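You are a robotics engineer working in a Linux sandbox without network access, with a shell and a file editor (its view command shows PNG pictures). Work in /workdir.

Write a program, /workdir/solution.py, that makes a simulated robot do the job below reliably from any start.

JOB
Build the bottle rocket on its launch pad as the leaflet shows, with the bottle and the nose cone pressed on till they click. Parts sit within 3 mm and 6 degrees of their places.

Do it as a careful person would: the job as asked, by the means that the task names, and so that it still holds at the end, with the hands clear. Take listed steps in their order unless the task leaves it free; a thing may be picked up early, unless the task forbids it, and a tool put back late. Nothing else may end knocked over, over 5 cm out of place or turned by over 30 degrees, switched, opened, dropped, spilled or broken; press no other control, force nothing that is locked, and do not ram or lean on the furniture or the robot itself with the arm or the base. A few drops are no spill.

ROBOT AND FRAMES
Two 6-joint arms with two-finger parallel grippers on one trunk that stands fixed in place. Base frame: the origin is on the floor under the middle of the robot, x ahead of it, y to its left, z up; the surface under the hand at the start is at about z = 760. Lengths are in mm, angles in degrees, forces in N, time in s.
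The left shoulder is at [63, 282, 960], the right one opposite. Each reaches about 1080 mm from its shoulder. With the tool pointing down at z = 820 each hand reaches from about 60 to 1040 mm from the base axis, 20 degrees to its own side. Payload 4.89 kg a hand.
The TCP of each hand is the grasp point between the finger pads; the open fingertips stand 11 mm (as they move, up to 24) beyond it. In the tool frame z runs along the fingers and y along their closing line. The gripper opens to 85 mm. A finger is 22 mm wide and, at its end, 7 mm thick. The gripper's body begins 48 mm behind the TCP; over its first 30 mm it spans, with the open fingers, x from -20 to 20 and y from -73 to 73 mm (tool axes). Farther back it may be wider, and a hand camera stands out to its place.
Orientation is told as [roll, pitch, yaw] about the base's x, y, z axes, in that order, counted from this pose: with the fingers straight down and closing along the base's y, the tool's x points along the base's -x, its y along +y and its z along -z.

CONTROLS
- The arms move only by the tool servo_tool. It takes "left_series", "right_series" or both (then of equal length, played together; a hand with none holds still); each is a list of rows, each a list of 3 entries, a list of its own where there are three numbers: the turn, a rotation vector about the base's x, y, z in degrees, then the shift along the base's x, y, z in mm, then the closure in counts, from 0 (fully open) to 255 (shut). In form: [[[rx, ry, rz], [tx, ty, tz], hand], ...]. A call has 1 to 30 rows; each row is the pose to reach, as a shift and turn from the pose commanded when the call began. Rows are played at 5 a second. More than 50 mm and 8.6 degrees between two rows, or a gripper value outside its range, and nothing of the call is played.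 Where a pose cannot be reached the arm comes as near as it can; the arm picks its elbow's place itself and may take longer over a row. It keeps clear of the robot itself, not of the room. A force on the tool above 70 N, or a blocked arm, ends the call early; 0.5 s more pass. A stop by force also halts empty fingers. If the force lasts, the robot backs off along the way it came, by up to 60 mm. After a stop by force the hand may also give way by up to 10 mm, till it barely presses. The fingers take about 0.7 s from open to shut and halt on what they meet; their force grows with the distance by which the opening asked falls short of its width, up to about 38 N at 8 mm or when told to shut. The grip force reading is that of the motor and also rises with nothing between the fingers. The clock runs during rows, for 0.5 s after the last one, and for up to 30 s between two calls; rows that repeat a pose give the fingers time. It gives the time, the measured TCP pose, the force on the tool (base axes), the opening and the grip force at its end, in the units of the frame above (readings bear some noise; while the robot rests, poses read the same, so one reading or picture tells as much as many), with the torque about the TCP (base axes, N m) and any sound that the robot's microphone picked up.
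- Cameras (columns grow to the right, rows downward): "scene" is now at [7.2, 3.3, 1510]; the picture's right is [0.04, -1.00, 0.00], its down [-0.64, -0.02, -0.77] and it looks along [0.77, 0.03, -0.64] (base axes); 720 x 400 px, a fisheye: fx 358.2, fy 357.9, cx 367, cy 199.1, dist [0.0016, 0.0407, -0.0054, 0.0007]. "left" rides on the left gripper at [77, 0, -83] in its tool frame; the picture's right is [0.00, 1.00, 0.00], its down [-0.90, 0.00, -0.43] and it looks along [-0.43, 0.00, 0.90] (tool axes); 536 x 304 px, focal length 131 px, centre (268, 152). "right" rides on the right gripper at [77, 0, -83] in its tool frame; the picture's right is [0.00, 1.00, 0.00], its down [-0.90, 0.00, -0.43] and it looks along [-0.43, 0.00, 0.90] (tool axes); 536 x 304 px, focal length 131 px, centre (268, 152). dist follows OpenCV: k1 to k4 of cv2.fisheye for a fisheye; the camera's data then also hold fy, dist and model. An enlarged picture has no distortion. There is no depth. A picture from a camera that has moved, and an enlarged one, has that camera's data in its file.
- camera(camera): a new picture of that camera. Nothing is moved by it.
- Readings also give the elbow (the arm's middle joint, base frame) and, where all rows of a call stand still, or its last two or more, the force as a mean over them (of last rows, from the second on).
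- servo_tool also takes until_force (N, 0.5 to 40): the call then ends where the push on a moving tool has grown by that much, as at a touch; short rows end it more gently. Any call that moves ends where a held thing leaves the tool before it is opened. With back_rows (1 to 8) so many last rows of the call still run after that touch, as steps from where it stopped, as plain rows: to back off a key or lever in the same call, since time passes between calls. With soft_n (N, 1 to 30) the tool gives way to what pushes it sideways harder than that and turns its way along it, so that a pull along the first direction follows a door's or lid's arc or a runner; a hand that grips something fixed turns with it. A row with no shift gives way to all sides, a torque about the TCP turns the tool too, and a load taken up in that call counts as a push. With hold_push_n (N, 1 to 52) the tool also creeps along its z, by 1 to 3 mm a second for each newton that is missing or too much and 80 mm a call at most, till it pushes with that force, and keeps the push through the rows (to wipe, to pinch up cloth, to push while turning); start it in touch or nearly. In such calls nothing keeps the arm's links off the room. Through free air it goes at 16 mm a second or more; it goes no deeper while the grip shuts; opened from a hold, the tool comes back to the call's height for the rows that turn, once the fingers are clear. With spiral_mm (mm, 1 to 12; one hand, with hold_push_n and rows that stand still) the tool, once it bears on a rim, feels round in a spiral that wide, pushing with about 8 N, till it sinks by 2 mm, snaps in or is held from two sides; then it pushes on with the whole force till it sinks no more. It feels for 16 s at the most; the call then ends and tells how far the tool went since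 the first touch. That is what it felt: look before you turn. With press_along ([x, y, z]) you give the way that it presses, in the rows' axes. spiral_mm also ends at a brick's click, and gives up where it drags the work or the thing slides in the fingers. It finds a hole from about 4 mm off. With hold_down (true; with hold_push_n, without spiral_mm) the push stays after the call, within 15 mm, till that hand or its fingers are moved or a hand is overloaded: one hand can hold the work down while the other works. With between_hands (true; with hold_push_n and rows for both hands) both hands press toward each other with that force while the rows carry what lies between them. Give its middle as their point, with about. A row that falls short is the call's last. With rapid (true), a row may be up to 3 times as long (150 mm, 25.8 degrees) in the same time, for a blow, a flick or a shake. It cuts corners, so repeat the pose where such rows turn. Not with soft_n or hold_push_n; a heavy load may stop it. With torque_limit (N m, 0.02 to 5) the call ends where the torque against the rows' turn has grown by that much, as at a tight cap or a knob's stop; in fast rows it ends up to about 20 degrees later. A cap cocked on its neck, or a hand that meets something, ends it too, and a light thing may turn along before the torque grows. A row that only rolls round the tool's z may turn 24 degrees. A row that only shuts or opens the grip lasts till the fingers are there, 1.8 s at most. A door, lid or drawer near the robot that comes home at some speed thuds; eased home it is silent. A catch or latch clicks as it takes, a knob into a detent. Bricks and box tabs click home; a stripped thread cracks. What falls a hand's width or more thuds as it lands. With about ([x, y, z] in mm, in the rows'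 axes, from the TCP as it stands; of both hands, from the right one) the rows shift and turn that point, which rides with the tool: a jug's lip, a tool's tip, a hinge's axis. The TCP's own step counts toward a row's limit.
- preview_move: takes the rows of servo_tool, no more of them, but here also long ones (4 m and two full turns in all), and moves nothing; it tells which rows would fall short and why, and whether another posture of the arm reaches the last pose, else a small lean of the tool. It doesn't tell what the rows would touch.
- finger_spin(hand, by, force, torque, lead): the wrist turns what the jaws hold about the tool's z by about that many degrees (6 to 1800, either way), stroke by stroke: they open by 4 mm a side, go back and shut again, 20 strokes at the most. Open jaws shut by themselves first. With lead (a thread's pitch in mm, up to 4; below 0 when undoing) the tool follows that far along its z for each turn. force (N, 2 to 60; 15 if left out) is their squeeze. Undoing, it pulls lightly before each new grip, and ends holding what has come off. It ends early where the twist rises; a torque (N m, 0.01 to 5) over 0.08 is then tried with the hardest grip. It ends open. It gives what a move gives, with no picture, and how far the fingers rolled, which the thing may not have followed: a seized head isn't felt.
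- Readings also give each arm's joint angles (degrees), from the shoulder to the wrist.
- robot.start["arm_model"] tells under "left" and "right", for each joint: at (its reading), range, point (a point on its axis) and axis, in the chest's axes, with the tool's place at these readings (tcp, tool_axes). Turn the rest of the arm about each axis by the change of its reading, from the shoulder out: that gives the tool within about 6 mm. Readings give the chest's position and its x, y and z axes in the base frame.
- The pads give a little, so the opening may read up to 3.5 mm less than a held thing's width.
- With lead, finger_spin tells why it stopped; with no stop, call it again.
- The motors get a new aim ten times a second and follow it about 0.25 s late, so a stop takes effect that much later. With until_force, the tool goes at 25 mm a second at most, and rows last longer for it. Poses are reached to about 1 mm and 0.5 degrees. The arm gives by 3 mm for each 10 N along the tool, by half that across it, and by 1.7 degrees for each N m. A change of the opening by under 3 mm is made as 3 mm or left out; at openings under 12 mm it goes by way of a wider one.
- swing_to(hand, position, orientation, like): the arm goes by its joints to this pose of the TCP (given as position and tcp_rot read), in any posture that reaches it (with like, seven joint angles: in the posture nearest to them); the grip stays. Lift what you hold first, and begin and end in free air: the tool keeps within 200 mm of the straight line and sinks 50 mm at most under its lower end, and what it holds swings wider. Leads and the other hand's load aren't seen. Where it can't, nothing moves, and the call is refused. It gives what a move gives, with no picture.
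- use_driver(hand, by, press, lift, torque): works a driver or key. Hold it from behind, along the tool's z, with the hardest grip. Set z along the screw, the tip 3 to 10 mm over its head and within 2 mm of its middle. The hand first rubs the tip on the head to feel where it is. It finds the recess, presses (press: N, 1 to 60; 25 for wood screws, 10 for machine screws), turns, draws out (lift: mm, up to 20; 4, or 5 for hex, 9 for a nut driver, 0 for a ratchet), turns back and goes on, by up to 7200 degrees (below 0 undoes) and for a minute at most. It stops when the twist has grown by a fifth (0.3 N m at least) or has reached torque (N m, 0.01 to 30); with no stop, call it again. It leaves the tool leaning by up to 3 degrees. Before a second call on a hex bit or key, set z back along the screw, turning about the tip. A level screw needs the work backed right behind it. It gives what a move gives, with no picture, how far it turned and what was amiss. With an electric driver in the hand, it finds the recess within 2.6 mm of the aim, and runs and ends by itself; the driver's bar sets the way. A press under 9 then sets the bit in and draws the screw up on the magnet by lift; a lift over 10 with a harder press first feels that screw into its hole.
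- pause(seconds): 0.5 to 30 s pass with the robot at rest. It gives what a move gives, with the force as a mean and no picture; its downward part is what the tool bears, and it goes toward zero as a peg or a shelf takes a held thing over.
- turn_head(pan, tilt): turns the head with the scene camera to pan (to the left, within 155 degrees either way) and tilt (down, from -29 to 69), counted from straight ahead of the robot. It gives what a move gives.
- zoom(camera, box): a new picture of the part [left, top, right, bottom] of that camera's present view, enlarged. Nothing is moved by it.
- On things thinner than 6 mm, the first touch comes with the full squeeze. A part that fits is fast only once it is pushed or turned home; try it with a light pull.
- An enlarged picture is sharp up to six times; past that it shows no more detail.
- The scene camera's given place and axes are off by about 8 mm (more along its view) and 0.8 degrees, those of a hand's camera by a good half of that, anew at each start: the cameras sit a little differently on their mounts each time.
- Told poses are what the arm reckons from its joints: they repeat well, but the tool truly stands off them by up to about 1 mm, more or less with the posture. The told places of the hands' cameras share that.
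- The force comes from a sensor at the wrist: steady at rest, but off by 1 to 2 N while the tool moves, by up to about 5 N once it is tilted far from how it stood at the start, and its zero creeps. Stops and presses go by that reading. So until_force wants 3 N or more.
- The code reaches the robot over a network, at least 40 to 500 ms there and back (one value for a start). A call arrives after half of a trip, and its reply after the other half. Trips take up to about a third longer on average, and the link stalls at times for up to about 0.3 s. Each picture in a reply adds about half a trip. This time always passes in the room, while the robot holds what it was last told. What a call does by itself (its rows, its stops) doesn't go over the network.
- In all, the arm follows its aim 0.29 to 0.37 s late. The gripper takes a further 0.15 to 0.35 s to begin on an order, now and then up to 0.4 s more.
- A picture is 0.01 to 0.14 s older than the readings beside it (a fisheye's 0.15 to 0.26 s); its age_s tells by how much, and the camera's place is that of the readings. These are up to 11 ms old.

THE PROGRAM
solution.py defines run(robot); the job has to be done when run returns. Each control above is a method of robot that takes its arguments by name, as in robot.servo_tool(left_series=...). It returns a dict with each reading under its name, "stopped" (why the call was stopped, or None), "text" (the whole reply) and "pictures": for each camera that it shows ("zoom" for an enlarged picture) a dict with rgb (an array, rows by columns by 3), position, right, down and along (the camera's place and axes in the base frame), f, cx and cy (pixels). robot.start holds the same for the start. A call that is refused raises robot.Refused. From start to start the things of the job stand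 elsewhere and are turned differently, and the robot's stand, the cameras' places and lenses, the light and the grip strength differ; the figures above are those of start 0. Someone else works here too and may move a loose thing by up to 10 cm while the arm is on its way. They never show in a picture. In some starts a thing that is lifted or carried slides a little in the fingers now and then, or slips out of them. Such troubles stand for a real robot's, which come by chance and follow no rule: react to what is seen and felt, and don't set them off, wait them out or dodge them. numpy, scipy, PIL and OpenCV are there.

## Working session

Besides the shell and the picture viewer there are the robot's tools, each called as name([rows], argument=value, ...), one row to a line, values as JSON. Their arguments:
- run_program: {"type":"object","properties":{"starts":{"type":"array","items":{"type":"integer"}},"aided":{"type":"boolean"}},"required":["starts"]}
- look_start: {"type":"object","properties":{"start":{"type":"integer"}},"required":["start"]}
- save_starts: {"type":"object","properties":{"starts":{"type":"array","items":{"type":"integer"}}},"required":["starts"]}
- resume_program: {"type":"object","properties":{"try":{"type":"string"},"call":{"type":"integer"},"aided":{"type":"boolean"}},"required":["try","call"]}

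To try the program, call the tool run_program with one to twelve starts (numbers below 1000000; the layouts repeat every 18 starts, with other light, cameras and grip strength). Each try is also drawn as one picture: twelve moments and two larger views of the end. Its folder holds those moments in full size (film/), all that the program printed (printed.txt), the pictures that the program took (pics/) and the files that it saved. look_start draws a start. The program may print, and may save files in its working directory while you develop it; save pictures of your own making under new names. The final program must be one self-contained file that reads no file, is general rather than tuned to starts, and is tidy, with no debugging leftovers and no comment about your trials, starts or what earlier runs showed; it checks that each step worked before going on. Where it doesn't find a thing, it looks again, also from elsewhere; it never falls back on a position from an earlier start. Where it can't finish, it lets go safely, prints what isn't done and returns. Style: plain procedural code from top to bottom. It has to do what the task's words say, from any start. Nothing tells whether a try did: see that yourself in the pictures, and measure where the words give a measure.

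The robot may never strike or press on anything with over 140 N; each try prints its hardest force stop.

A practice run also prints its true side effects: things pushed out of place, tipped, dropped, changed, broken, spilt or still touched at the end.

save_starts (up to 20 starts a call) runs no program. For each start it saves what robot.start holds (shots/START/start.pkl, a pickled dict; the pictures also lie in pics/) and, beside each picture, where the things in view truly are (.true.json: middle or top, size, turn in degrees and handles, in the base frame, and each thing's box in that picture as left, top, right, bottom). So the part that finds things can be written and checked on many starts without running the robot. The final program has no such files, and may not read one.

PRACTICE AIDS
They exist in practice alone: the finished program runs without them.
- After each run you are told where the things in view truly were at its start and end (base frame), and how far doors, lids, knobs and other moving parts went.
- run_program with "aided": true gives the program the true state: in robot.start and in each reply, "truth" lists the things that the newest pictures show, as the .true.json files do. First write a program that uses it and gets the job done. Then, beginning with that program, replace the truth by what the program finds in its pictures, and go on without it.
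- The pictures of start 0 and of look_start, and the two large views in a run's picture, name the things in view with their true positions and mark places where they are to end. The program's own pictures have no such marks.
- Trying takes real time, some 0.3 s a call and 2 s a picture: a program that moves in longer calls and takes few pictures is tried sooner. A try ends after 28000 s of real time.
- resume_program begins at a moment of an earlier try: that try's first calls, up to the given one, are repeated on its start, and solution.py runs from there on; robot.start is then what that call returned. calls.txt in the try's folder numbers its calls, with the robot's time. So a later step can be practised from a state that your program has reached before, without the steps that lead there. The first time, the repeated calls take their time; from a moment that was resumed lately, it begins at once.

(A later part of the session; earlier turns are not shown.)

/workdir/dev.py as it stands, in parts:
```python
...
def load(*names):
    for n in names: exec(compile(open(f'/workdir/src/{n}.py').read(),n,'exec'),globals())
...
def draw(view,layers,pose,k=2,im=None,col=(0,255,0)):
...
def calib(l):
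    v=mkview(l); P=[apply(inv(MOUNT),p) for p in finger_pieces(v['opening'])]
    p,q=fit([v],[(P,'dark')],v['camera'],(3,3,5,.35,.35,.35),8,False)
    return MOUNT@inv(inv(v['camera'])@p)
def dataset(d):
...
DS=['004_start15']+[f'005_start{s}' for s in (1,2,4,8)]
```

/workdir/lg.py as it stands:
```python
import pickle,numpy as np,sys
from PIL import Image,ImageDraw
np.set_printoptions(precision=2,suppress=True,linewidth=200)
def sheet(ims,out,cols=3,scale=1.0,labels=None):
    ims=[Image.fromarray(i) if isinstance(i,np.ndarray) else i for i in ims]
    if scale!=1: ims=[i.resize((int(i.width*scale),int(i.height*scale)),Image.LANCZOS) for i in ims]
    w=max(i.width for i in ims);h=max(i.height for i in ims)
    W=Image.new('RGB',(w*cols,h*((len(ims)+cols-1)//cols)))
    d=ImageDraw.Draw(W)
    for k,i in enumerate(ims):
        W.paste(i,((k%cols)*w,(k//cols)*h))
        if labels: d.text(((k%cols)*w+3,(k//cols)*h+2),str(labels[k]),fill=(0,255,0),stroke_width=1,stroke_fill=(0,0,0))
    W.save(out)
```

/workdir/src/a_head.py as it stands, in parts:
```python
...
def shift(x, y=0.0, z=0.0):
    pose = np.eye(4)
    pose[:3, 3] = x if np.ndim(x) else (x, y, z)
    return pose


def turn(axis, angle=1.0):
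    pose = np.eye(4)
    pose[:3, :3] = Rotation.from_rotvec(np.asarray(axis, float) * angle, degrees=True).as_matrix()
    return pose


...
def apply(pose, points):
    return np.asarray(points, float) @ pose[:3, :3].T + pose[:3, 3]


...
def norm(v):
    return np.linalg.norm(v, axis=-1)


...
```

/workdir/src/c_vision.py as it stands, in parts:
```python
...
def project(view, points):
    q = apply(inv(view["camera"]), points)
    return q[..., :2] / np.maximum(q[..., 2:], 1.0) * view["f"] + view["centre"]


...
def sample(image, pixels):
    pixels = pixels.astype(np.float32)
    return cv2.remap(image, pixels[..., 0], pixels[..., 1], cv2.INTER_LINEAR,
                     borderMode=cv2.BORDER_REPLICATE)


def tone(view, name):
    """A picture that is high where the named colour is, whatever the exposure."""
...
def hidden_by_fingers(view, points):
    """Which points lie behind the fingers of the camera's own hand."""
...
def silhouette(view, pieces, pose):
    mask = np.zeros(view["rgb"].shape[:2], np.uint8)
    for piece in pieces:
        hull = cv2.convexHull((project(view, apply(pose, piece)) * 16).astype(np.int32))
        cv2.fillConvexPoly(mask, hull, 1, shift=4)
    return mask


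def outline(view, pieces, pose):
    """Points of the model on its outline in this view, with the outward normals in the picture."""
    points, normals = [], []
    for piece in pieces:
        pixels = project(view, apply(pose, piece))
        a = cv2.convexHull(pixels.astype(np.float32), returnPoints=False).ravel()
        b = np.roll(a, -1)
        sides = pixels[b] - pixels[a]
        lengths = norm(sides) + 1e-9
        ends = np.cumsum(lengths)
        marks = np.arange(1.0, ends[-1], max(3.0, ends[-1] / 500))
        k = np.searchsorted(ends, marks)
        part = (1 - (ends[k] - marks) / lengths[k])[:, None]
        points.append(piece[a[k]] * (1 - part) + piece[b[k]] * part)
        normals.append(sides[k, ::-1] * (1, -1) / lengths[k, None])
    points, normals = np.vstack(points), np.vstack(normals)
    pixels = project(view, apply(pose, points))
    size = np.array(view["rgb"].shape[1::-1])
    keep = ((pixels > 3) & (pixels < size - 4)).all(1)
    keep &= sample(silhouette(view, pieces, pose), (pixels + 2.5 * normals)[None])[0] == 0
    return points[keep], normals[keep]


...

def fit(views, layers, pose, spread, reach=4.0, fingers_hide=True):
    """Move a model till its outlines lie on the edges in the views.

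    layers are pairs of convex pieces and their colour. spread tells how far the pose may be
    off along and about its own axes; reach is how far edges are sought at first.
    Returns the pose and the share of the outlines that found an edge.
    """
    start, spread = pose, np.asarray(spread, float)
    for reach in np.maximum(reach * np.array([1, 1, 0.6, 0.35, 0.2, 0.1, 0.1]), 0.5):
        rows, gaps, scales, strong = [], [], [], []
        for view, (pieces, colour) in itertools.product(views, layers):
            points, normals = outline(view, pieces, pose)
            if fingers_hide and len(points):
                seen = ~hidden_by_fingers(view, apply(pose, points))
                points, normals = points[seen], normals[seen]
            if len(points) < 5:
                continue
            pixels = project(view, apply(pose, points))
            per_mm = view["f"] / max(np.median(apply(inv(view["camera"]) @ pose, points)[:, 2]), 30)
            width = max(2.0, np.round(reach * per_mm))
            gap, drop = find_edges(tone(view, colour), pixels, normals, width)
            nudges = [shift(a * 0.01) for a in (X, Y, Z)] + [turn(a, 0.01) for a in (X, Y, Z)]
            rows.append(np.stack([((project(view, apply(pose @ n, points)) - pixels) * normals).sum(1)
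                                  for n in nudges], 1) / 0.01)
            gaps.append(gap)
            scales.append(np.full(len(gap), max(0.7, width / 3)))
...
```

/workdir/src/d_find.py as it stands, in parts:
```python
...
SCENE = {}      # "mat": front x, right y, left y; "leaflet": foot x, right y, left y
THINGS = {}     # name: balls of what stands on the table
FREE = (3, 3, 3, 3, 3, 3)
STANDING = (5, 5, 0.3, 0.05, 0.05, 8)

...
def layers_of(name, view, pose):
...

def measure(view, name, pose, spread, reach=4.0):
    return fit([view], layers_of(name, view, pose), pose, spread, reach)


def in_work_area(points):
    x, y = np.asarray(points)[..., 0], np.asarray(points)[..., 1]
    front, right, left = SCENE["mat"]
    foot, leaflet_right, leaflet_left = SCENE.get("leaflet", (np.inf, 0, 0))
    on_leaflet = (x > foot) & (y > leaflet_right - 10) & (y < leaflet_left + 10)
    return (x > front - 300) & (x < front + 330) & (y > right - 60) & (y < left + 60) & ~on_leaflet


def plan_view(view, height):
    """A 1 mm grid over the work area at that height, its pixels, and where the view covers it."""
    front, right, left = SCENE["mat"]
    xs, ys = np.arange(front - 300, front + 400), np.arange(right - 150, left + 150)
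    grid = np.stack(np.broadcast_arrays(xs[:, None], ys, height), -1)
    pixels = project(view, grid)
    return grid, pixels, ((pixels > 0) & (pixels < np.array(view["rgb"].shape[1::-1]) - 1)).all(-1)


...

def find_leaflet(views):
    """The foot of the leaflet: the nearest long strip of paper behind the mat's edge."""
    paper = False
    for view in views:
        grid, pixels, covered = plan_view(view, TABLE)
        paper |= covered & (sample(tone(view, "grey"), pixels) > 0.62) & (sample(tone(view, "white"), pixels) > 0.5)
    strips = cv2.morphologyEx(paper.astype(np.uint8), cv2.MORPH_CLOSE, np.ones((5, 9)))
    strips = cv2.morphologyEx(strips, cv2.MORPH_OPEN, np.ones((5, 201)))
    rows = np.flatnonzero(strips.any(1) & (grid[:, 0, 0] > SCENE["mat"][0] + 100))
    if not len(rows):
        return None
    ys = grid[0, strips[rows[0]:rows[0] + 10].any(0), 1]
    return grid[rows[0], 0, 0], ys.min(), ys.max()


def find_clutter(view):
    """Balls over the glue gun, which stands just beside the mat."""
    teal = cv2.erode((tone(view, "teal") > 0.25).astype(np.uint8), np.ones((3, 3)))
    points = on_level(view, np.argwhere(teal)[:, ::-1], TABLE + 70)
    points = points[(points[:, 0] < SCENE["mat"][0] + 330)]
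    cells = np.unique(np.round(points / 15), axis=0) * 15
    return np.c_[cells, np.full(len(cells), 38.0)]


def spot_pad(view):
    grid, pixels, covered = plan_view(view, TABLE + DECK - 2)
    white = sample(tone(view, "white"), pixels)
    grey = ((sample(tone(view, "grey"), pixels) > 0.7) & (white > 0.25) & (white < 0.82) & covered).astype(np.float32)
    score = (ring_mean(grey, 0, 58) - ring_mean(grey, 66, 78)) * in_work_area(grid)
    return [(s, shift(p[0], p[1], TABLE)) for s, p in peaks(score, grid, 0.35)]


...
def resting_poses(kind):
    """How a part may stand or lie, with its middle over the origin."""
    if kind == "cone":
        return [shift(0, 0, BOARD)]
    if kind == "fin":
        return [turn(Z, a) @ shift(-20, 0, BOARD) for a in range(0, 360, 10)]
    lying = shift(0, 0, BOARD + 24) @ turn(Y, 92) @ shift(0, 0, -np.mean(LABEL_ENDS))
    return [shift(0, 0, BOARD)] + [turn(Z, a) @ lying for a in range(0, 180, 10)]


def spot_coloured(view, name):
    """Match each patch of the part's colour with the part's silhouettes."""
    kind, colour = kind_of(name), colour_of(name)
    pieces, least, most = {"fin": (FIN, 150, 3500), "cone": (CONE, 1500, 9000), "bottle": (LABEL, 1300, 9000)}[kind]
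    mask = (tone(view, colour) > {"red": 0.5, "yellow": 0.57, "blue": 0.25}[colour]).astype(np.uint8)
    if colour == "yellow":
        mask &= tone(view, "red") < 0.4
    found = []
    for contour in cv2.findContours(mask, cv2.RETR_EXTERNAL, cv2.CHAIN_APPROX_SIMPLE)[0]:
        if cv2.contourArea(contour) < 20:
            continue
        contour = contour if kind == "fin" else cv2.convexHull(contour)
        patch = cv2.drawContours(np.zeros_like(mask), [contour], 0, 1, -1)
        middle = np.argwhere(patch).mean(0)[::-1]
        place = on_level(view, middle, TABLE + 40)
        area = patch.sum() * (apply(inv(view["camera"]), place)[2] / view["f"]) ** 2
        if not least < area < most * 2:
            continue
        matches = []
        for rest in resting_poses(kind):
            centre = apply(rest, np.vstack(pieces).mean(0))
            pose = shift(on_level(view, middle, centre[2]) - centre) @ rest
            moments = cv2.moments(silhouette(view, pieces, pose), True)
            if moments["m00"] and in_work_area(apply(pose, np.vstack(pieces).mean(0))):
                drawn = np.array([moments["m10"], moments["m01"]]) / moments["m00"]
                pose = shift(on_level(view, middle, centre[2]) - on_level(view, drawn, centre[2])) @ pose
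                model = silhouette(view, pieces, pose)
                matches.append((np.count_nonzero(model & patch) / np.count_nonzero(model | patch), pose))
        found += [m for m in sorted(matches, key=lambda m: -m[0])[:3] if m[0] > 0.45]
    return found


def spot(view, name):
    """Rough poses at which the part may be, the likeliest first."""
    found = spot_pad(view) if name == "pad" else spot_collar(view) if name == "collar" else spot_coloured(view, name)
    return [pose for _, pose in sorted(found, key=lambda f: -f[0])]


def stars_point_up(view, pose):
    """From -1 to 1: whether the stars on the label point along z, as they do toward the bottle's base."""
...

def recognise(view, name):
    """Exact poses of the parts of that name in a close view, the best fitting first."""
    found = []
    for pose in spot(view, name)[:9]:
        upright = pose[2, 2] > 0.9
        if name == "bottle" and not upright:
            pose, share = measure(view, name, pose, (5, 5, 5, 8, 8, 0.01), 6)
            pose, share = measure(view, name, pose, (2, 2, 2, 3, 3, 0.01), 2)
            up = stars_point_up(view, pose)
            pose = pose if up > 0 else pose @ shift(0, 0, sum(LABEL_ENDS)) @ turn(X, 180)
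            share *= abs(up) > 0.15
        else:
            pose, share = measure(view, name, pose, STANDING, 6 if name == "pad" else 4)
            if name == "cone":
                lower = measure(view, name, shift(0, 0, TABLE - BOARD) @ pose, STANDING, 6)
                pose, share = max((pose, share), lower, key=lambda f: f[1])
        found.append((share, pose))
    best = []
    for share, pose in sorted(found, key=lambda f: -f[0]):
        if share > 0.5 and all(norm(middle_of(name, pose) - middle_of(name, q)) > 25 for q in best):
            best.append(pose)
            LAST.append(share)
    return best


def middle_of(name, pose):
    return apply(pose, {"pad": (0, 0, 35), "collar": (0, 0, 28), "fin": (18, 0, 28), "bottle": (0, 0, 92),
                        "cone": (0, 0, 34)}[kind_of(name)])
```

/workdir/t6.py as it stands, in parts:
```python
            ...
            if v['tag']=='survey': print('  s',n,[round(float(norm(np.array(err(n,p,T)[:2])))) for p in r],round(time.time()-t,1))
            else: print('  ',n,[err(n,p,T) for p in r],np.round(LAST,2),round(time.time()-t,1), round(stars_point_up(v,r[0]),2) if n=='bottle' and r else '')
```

View /workdir/o.png

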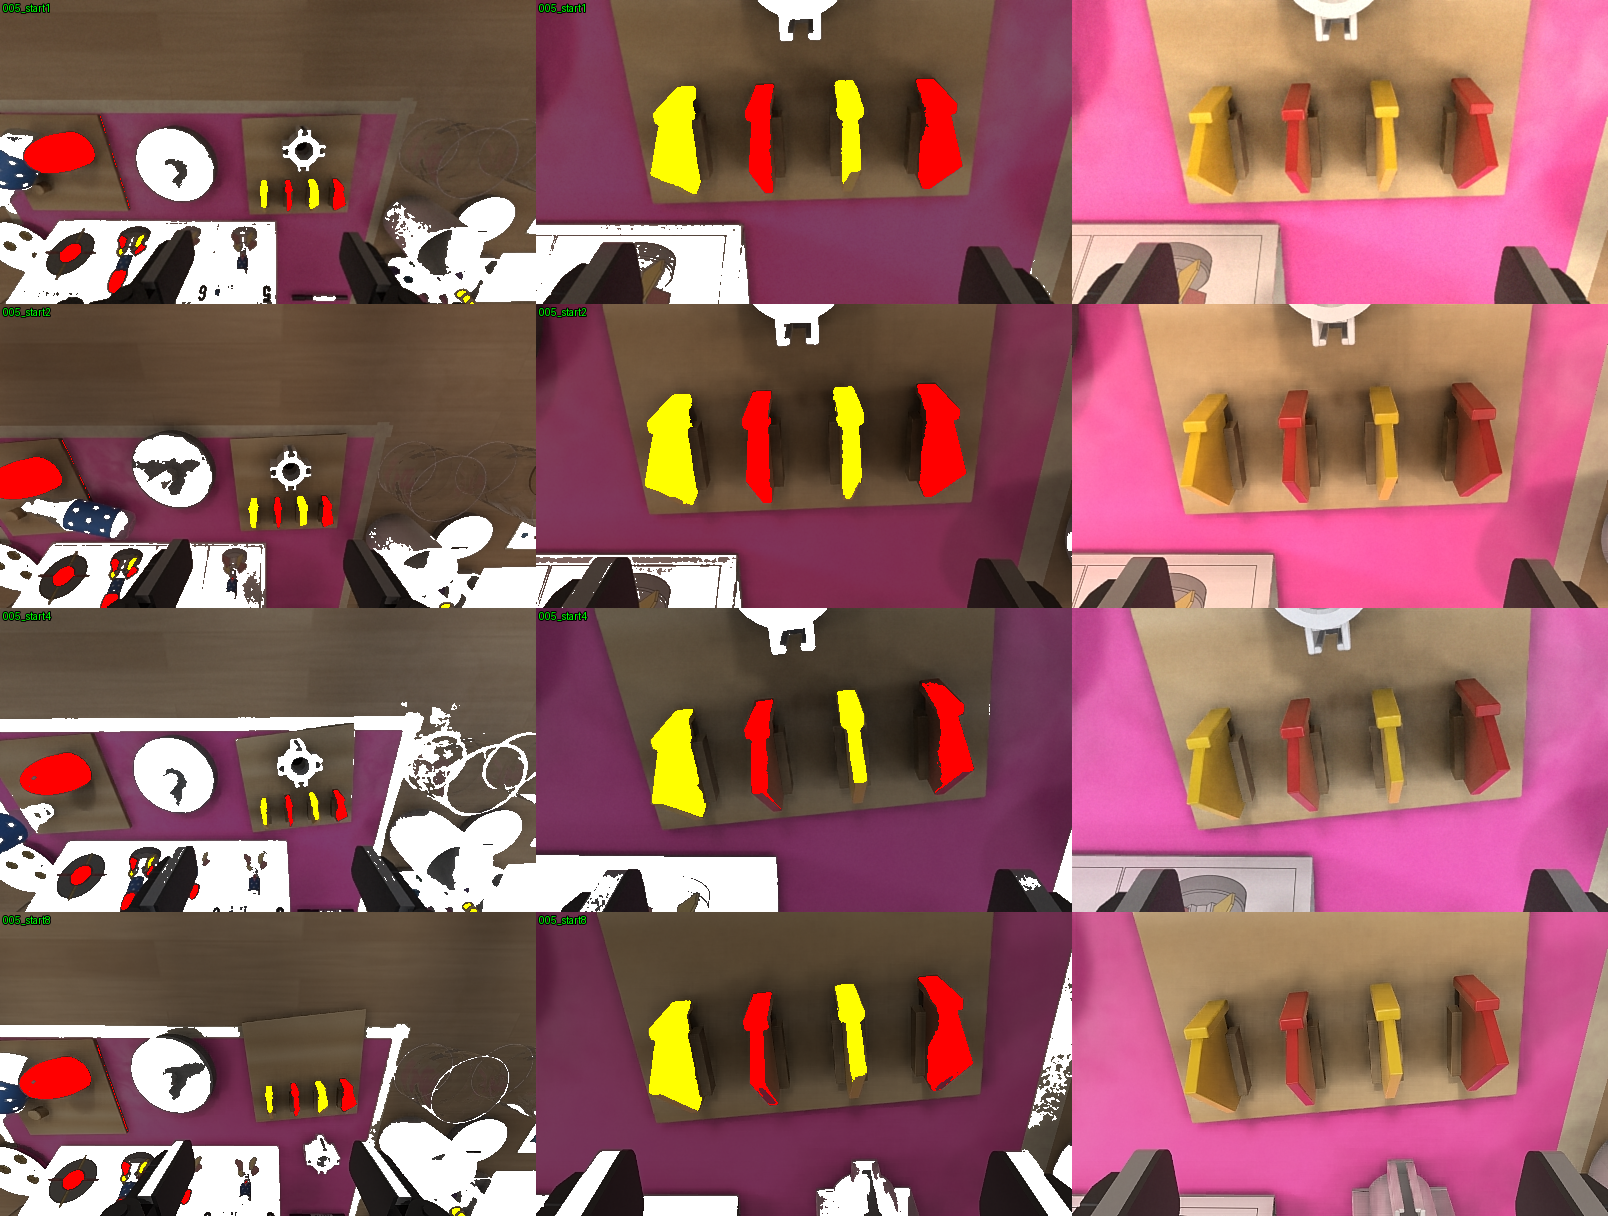

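```bash
cd /workdir && cat show_truth.py; python - <<'E'
import json,glob
for s in range(18):
    T=json.load(open(glob.glob(f'shots/{s}/pics/*scene.true.json')[0]))
    T=T if isinstance(T,list) else T.get('things',T)
    if s==0: print([t for t in T if t['name'] in('launch pad',)])
    out=[]
    for n in ('launch pad','fin collar','rocket bottle','nose cone'):
        for t in T:
            if t['name']==n: out.append(f"{n.split()[1]} {[round(x) for x in t['centre']]} y{t.get('yaw'):.0f} t{t.get('tilt',0):.0f}")
    print(s,' | '.join(out))
E
```

```text
import json,sys
for s in range(18):
    seen={}
    for c in ['scene','left','right']:
        for t in json.load(open(f'shots/{s}/pics/000_{c}.true.json'))['things']:
            seen[(t['name'],tuple(t.get('centre',[])))]=t
    print('--',s)
    for k,t in sorted(seen.items()):
        print('  ',t['name'],t.get('centre'),t.get('size'),t.get('yaw'),t.get('tilt'),t.get('foot_top_z'), {a:b for a,b in t.items() if a not in('name','centre','size','yaw','tilt','foot_top_z','box','moves','axis','pivot','now','shut_open')} or '')
[{'name': 'launch pad', 'centre': [871.0, 57.0, 802.0], 'size': [124.0, 124.0, 85.0], 'yaw': -82.0, 'tilt': 0, 'foot_top_z': [760.0, 845.0], 'box': [340, 185, 380, 220]}]
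0 pad [871, 57, 802] y-82 t0 | collar [811, 206, 791] y140 t0 | bottle [839, -219, 794] y4 t92 | cone [828, -117, 805] y-90 t0
1 pad [853, 47, 802] y-85 t0 | collar [818, 245, 791] y-88 t0 | bottle [859, -209, 794] y50 t92 | cone [828, -117, 805] y-90 t0
2 pad [674, 75, 802] y-98 t0 | collar [662, 257, 791] y-87 t0 | bottle [746, -86, 795] y152 t98 | cone [680, -148, 805] y-85 t0
3 pad [819, -22, 802] y-83 t0 | collar [772, 214, 791] y-106 t0 | bottle [866, -199, 794] y144 t92 | cone [776, -223, 805] y-91 t0
4 pad [790, 39, 802] y-78 t0 | collar [765, 229, 791] y-83 t0 | bottle [853, -205, 842] y-86 t0 | cone [781, -130, 805] y-86 t0
5 pad [779, 99, 802] y-94 t0 | collar [717, 305, 791] y-90 t0 | bottle [795, -147, 842] y-90 t0 | cone [728, -67, 805] y-90 t0
6 pad [867, 30, 802] y-84 t0 | collar [811, 176, 791] y139 t0 | bottle [830, -212, 794] y81 t92 | cone [828, -117, 805] y-90 t0
7 pad [841, 86, 802] y-91 t0 | collar [770, 368, 791] y-174 t0 | bottle [749, -160, 794] y-143 t92 | cone [775, -73, 805] y-90 t0
8 pad [679, -49, 802] y-90 t0 | collar [828, 198, 782] y2 t0 | bottle [707, -317, 794] y49 t92 | cone [678, -217, 805] y-89 t0
9 pad [810, 50, 802] y-90 t0 | collar [765, 187, 791] y-59 t0 | bottle [857, -105, 794] y-119 t92 | cone [778, -117, 805] y-90 t0
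10 pad [771, -43, 802] y-97 t0 | collar [767, 155, 791] y-90 t0 | bottle [771, -316, 795] y132 t91 | cone [778, -217, 805] y-90 t0
11 pad [789, 117, 802] y-90 t0 | collar [716, 266, 791] y101 t0 | bottle [802, -74, 794] y-146 t92 | cone [726, -94, 805] y-90 t0
12 pad [849, -51, 802] y-74 t0 | collar [818, 140, 791] y-87 t0 | bottle [920, -263, 795] y10 t91 | cone [830, -238, 805] y-94 t0
13 pad [757, -19, 802] y-101 t0 | collar [717, 205, 791] y-90 t0 | bottle [835, -206, 794] y32 t92 | cone [728, -167, 805] y-90 t0
14 pad [772, -51, 802] y-83 t0 | collar [762, 131, 791] y31 t0 | bottle [859, -248, 794] y-124 t92 | cone [775, -246, 805] y-85 t0
15 pad [718, 24, 802] y-81 t0 | collar [662, 222, 791] y-95 t0 | bottle [775, -178, 794] y-32 t92 | cone [676, -192, 805] y-89 t0
16 pad [746, 123, 802] y-97 t0 | collar [717, 305, 791] y-90 t0 | bottle [798, -59, 794] y170 t92 | cone [724, -72, 805] y-94 t0
17 pad [854, 35, 802] y-107 t0 | collar [818, 284, 791] y-164 t0 | bottle [857, -222, 795] y81 t90 | cone [820, -122, 805] y-86 t0
```

```bash
cd /workdir && python - <<'E'
s=open('src/c_vision.py').read()
s=s.replace('''def fit(views, layers, pose, spread, reach=4.0, fingers_hide=True):
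    """Move a model till its outlines lie on the edges in the views.

    layers are pairs of convex pieces and their colour. spread tells how far the pose may be
    off along and about its own axes; reach is how far edges are sought at first.
    Returns the pose and the share of the outlines that found an edge.
    """''','''def fit(views, layers, pose, spread, reach=4.0, above=-np.inf, fingers_hide=True):
    """Move a model till its outlines lie on the edges in the views.

    layers are pairs of convex pieces and their colour. spread tells how far the pose may be
    off along and about its own axes; reach is how far edges are sought at first; only the
    outlines above that height count. Returns the pose and the share of them that found an edge.
    """''')
s=s.replace('''            if fingers_hide and len(points):
                seen = ~hidden_by_fingers(view, apply(pose, points))
                points, normals = points[seen], normals[seen]
            if len(points) < 5:
                continue
''','''            seen = apply(pose, points)[:, 2] > above
            if fingers_hide:
                seen &= ~hidden_by_fingers(view, apply(pose, points))
            if "covered" in view and len(points):
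                seen &= sample(view["covered"], project(view, apply(pose, points))[None])[0] == 0
            points, normals = points[seen], normals[seen]
            if len(points) < 5:
                continue
''')
s=s.replace('''    keep = ((pixels > 3) & (pixels < size - 4)).all(1)
    keep &= sample(silhouette(view, pieces, pose), (pixels + 2.5 * normals)[None])[0] == 0
''','''    keep = ((pixels > 3) & (pixels < size - 4)).all(1)
    if keep.any():
        keep &= sample(silhouette(view, pieces, pose), (pixels + 2.5 * normals)[None])[0] == 0
''')
open('src/c_vision.py','w').write(s)
s=open('dev.py').read()
s=s.replace("(3,3,5,.35,.35,.35),8,False)","(3,3,5,.35,.35,.35),8,fingers_hide=False)")
open('dev.py','w').write(s)
s=open('src/d_find.py').read()
s=s.replace('''THINGS = {}     # name: balls of what stands on the table
FREE = (3, 3, 3, 3, 3, 3)
''','')
s=s.replace('''def measure(view, name, pose, spread, reach=4.0):
    return fit([view], layers_of(name, view, pose), pose, spread, reach)
''','''def measure(view, name, pose, spread, reach=4.0, about=np.eye(4), above=-np.inf):
    """Fit the part from a pose near the true one. The spread counts in the part's frame moved by about."""
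    layers = [([apply(inv(about), piece) for piece in pieces], colour)
              for pieces, colour in layers_of(name, view, pose)]
    pose, share = fit([view], layers, pose @ about, spread, reach, above)
    return pose @ inv(about), share


def measure_resting(view, name, pose, reach=4.0):
    """Fit a part that rests on the table or on a board, where a holder hides a fin's foot."""
    if pose[2, 2] < 0.9:
        return measure(view, name, pose, (4, 4, 4, 6, 6, 0.01), reach, shift(0, 0, np.mean(LABEL_ENDS)))
    return measure(view, name, pose, STANDING, reach, above=BOARD + 13 if "fin" in name else -np.inf)
''')
s=s.replace('''        paper |= covered & (sample(tone(view, "grey"), pixels) > 0.62) & (sample(tone(view, "white"), pixels) > 0.5)
''','''        covered &= (grid[..., 1] > SCENE["mat"][1]) & (grid[..., 1] < SCENE["mat"][2])
        paper |= covered & (sample(tone(view, "grey"), pixels) > 0.68) & (sample(tone(view, "white"), pixels) > 0.45)
''')
s=s.replace('{"red": 0.5, "yellow": 0.57, "blue": 0.25}','{"red": 0.42, "yellow": 0.55, "blue": 0.25}').replace('tone(view, "red") < 0.4\n','tone(view, "red") < 0.42\n')
a=s.index('def recognise'); b=s.index('def middle_of')
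s=s[:a]+'''def recognise(view, name):
    """Exact poses of the parts of that name in a close view, the best fitting first."""
    found = []
    for pose in spot(view, name)[:9]:
        pose, share = measure_resting(view, name, pose, 6)
        pose, share = measure_resting(view, name, pose, 2)
        if name == "bottle" and pose[2, 2] < 0.9:
            up = stars_point_up(view, pose)
            pose = pose if up > 0 else pose @ shift(0, 0, sum(LABEL_ENDS)) @ turn(X, 180)
            share *= abs(up) > 0.15
        found.append((share, pose))
    best = []
    for share, pose in sorted(found, key=lambda f: -f[0]):
        if share > 0.5 and all(norm(middle_of(name, pose) - middle_of(name, q)) > 25 for q in best):
            best.append(pose)
    return best


'''+s[b:]
s=s.replace('''    if kind == "cone":
        return [shift(0, 0, BOARD)]''','''    if kind == "cone":
        return [shift(0, 0, BOARD), shift(0, 0, TABLE)]''')
open('src/d_find.py','w').write(s)
E
sed -i 's/,np.round(LAST,2)//' t6.py; python t6.py | grep -v collar
```

```text
005_start1 [ 778.54 -281.68  382.64]
 leaflet [ 971.54 -219.68  221.32] [0, 21]
  s pad [3, 408] 0.1
  s red fin [5, 4, 3, 8, 2, 14, 313, 317, 314] 0.1
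  s yellow fin [4, 3, 1, 12, 5, 2] 0.1
   red fin [[-0.3, 0.8, 0.0, 1.0], [-0.2, 1.1, -0.0, 0.6]] 0.1 
   yellow fin [[0.1, 0.4, -0.1, -0.1], [0.7, 1.0, 0.0, -1.2]] 0.1 
   pad [[1.0, 0.9, 0.4, 0.0]] 0.1 
  s cone [3, 1] 0.0
  s bottle [6, 6, 7] 0.0
   bottle [[0.2, -0.3, 0.5, 0.0]] 0.1 0.63
   bottle [[0.4, -0.3, 0.2, 0.0]] 0.1 0.61
   bottle [[0.5, -0.4, 0.2, 0.0]] 0.1 0.56
   cone [[0.3, -0.4, 0.2, 0.0]] 0.0 
   pad [[1.0, 0.3, 0.2, 0.0]] 0.1 
005_start2 [ 626.8  -239.53  391.21]
 leaflet [ 827.8  -212.53  231.47] [0, 25]
  s pad [3, 402] 0.1
  s red fin [4, 1, 1, 3, 8, 355, 355, 354, 14] 0.1
  s yellow fin [1, 3, 3, 4, 2, 13] 0.0
   red fin [[0.7, 0.4, 0.0, 0.2], [0.3, -0.7, 0.0, -0.3]] 0.1 
   yellow fin [[0.9, -0.6, -0.0, -1.0], [0.8, 0.6, 0.0, -1.5]] 0.1 
   pad [[0.1, -0.4, 1.2, 0.0]] 0.1 
  s cone [2, 1] 0.0
  s bottle [5, 4, 8] 0.0
   bottle [[-0.2, 0.3, -0.6, 0.0]] 0.1 0.69
   bottle [[-0.5, 0.1, -0.8, 0.0]] 0.1 0.61
   bottle [[-0.4, 0.1, -0.4, 0.0]] 0.1 0.69
   cone [[-1.0, 0.4, 0.5, 0.0]] 0.0 
   pad [[-0.6, 0.5, 0.3, 0.0]] 0.2 
005_start4 [ 729.81 -283.09  392.84]
 leaflet [ 927.81 -282.09  231.91] [0, 24]
  s pad [5, 389, 367] 0.1
  s red fin [1, 4, 2, 318, 318, 318, 10, 2, 3] 0.1
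  s yellow fin [2, 4, 5, 4, 16, 16] 0.0
   red fin [[0.0, -0.4, 0.0, 0.8], [1.0, -0.7, 0.0, 0.3]] 0.1 
   yellow fin [[0.9, -0.2, -0.0, -0.2], [0.0, -0.9, 0.0, -0.5]] 0.1 
   pad [[0.8, 0.1, 0.4, 0.0]] 0.1 
  s cone [3, 0] 0.0
  s bottle [36, 39, 40] 0.0
   bottle [] 0.1 
   cone [[0.4, 0.4, 0.1, 0.0]] 0.0 
   pad [[1.1, 0.7, 0.2, 0.0]] 0.2 
005_start8 [ 624.73 -385.45  286.34]
 leaflet [ 823.73 -311.45  -63.45] [0, 30]
  s pad [6, 302, 396] 0.1
  s red fin [1, 3, 4, 8, 12, 1, 324, 325, 327] 0.1
  s yellow fin [2, 3, 11, 4, 3, 5] 0.0
   red fin [[1.6, 0.3, 0.0, 0.5], [1.3, -0.5, 0.0, 0.3]] 0.1 
   yellow fin [[1.4, -0.1, 0.0, -0.3], [1.1, 0.6, -0.0, -0.6]] 0.1 
   pad [[0.2, 0.2, 0.8, 0.0]] 0.1 
  s cone [1, 2] 0.0
  s bottle [4, 5, 5] 0.0
   bottle [[-1.8, 1.0, 0.5, 0.0]] 0.1 0.69
   bottle [[-1.4, -0.5, 0.3, 0.0]] 0.1 0.61
   bottle [[-1.3, 1.1, -0.6, 0.0]] 0.1 0.62
   cone [[-1.4, 0.6, -0.4, 0.0]] 0.0 
   pad [[-1.2, 0.2, -0.1, 0.0]] 0.2 
```

```bash
cd /workdir && python - <<'E'
s=open('src/d_find.py').read()
a=s.index('def in_work_area'); b=s.index('def plan_view')
s=s[:a]+'''def behind_leaflet(points):
    """How far the points lie behind the plane of the leaflet, which leans back by 30 degrees."""
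    return (np.asarray(points) - (SCENE["leaflet"][0], 0, TABLE)) @ (0.866, 0, -0.5)


def in_work_area(view, points):
    """Whether a part seen at these points could be a real one and not a drawing on the leaflet."""
    x, y = points[..., 0], points[..., 1]
    front, right, left = SCENE["mat"]
    eye, depth = view["camera"][:3, 3], behind_leaflet(points)
    crossing = y + (eye[1] - y) * depth / np.maximum(depth - behind_leaflet(eye), 1)
    drawn = (depth > 0) & (crossing > SCENE["leaflet"][1] - 10) & (crossing < SCENE["leaflet"][2] + 10)
    return (x > front - 300) & (x < front + 330) & (y > right - 60) & (y < left + 20) & ~drawn


'''+s[b:]
s=s.replace('in_work_area(grid)','in_work_area(view, grid)').replace('in_work_area(apply(','in_work_area(view, apply(')
a=s.index('def find_leaflet'); b=s.index('def find_clutter')
s=s[:a]+'''def find_leaflet(views):
    """The foot of the leaflet: the nearest long strip of paper on the mat."""
    paper = mat = False
    front, right, left = SCENE["mat"]
    for view in views:
        grid, pixels, covered = plan_view(view, TABLE)
        covered &= (grid[..., 0] > front + 100) & (grid[..., 1] > right) & (grid[..., 1] < left)
        paper |= covered & (sample(tone(view, "grey"), pixels) > 0.68) & (sample(tone(view, "white"), pixels) > 0.45)
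        mat |= covered & (sample(tone(view, "pink"), pixels) > 0.15)
    strips = cv2.morphologyEx(paper.astype(np.uint8), cv2.MORPH_CLOSE, np.ones((5, 9)))
    strips = np.argwhere(cv2.morphologyEx(strips, cv2.MORPH_OPEN, np.ones((5, 151))))
    if not len(strips):
        return None
    row, column = strips[0]
    ys, start = grid[0, mat[row + 8], 1], grid[row, column + 75, 1]
    return grid[row, 0, 0], max(ys[ys < start], default=right), min(ys[ys > start], default=left)


'''+s[b:]
open('src/d_find.py','w').write(s)
E
python t6.py | grep -E "leaflet|  s "
cat > t7.py <<'E'
from dev import *
import dev
load('d_find'); from dev import *
V,T=dataset(DS[3]); SCENE.update(mat=(730,-283,393),leaflet=(928,-220,232))
print([t for t in T if t['name']=='rocket bottle'][0])
ims=[]
for v in V:
    if v['tag']=='bot':
        print([(round(s,2),p[:3,3],p[:3,2]) for s,p in spot_coloured(v,'bottle')])
        p=shift(853,-205,769); p,q=measure_resting(v,'bottle',p); print(p,q)
        ims.append(draw(v,layers_of('bottle',v,p),p)); ims.append(cv2.resize(np.dstack([(tone(v,'blue')>.25).astype(np.uint8)*255]*3),None,fx=2,fy=2))
sheet(ims,'o.png',cols=1)
E
python t7.py
```

```text
 leaflet [ 971.54 -215.68  215.32] [0, 21]
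  s pad [3] 0.1
  s collar [1, 4, 503, 489, 328, 303] 0.3
  s red fin [5, 4, 3, 8, 2, 14, 313, 317, 314] 0.1
  s yellow fin [4, 3, 1, 12, 5, 2] 0.1
  s cone [3, 1] 0.0
  s bottle [6, 6, 7] 0.0
 leaflet [ 827.8  -204.53  222.47] [0, 25]
  s pad [3] 0.1
  s collar [1, 4, 513, 497, 306, 316] 0.3
  s red fin [4, 1, 1, 3, 8, 355, 355, 354, 14] 0.1
  s yellow fin [1, 3, 3, 4, 2, 13] 0.0
  s cone [2, 1] 0.0
  s bottle [5, 4, 8] 0.0
 leaflet [ 927.81 -213.09  220.91] [0, 24]
  s pad [5, 366, 40] 0.1
  s collar [0, 2, 479, 493, 214, 206] 0.3
  s red fin [1, 4, 2, 318, 318, 318, 10, 2, 3] 0.1
  s yellow fin [2, 4, 5, 4, 16, 16] 0.0
  s cone [3, 0] 0.0
  s bottle [36, 39, 40] 0.0
 leaflet [ 823.73 -303.45  121.55] [0, 30]
  s pad [6, 46] 0.1
  s collar [10, 1, 525, 537, 281, 276] 0.3
  s red fin [1, 3, 4, 8, 12, 1, 324, 325, 327] 0.1
  s yellow fin [2, 3, 11, 4, 3, 5] 0.0
  s cone [1, 2] 0.0
  s bottle [4, 5, 5] 0.0
{'name': 'rocket bottle', 'centre': [853.0, -205.0, 842.0], 'size': [52.0, 52.0, 147.0], 'yaw': -86.0, 'tilt': 0, 'foot_top_z': [769.0, 916.0]}
[(np.float64(0.72), array([1002.88, -222.31,  796.23]), array([-0.98,  0.17, -0.03])), (np.float64(0.71), array([ 998.44, -237.89,  796.23]), array([-0.94,  0.34, -0.03])), (np.float64(0.71), array([ 821.32, -222.06,  796.23]), array([ 0.98,  0.17, -0.03]))]
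[[   1.      0.05   -0.    853.8 ]
 [  -0.05    1.     -0.   -205.14]
 [   0.      0.      1.    768.9 ]
 [   0.      0.      0.      1.  ]] 0.9659090909090909
```

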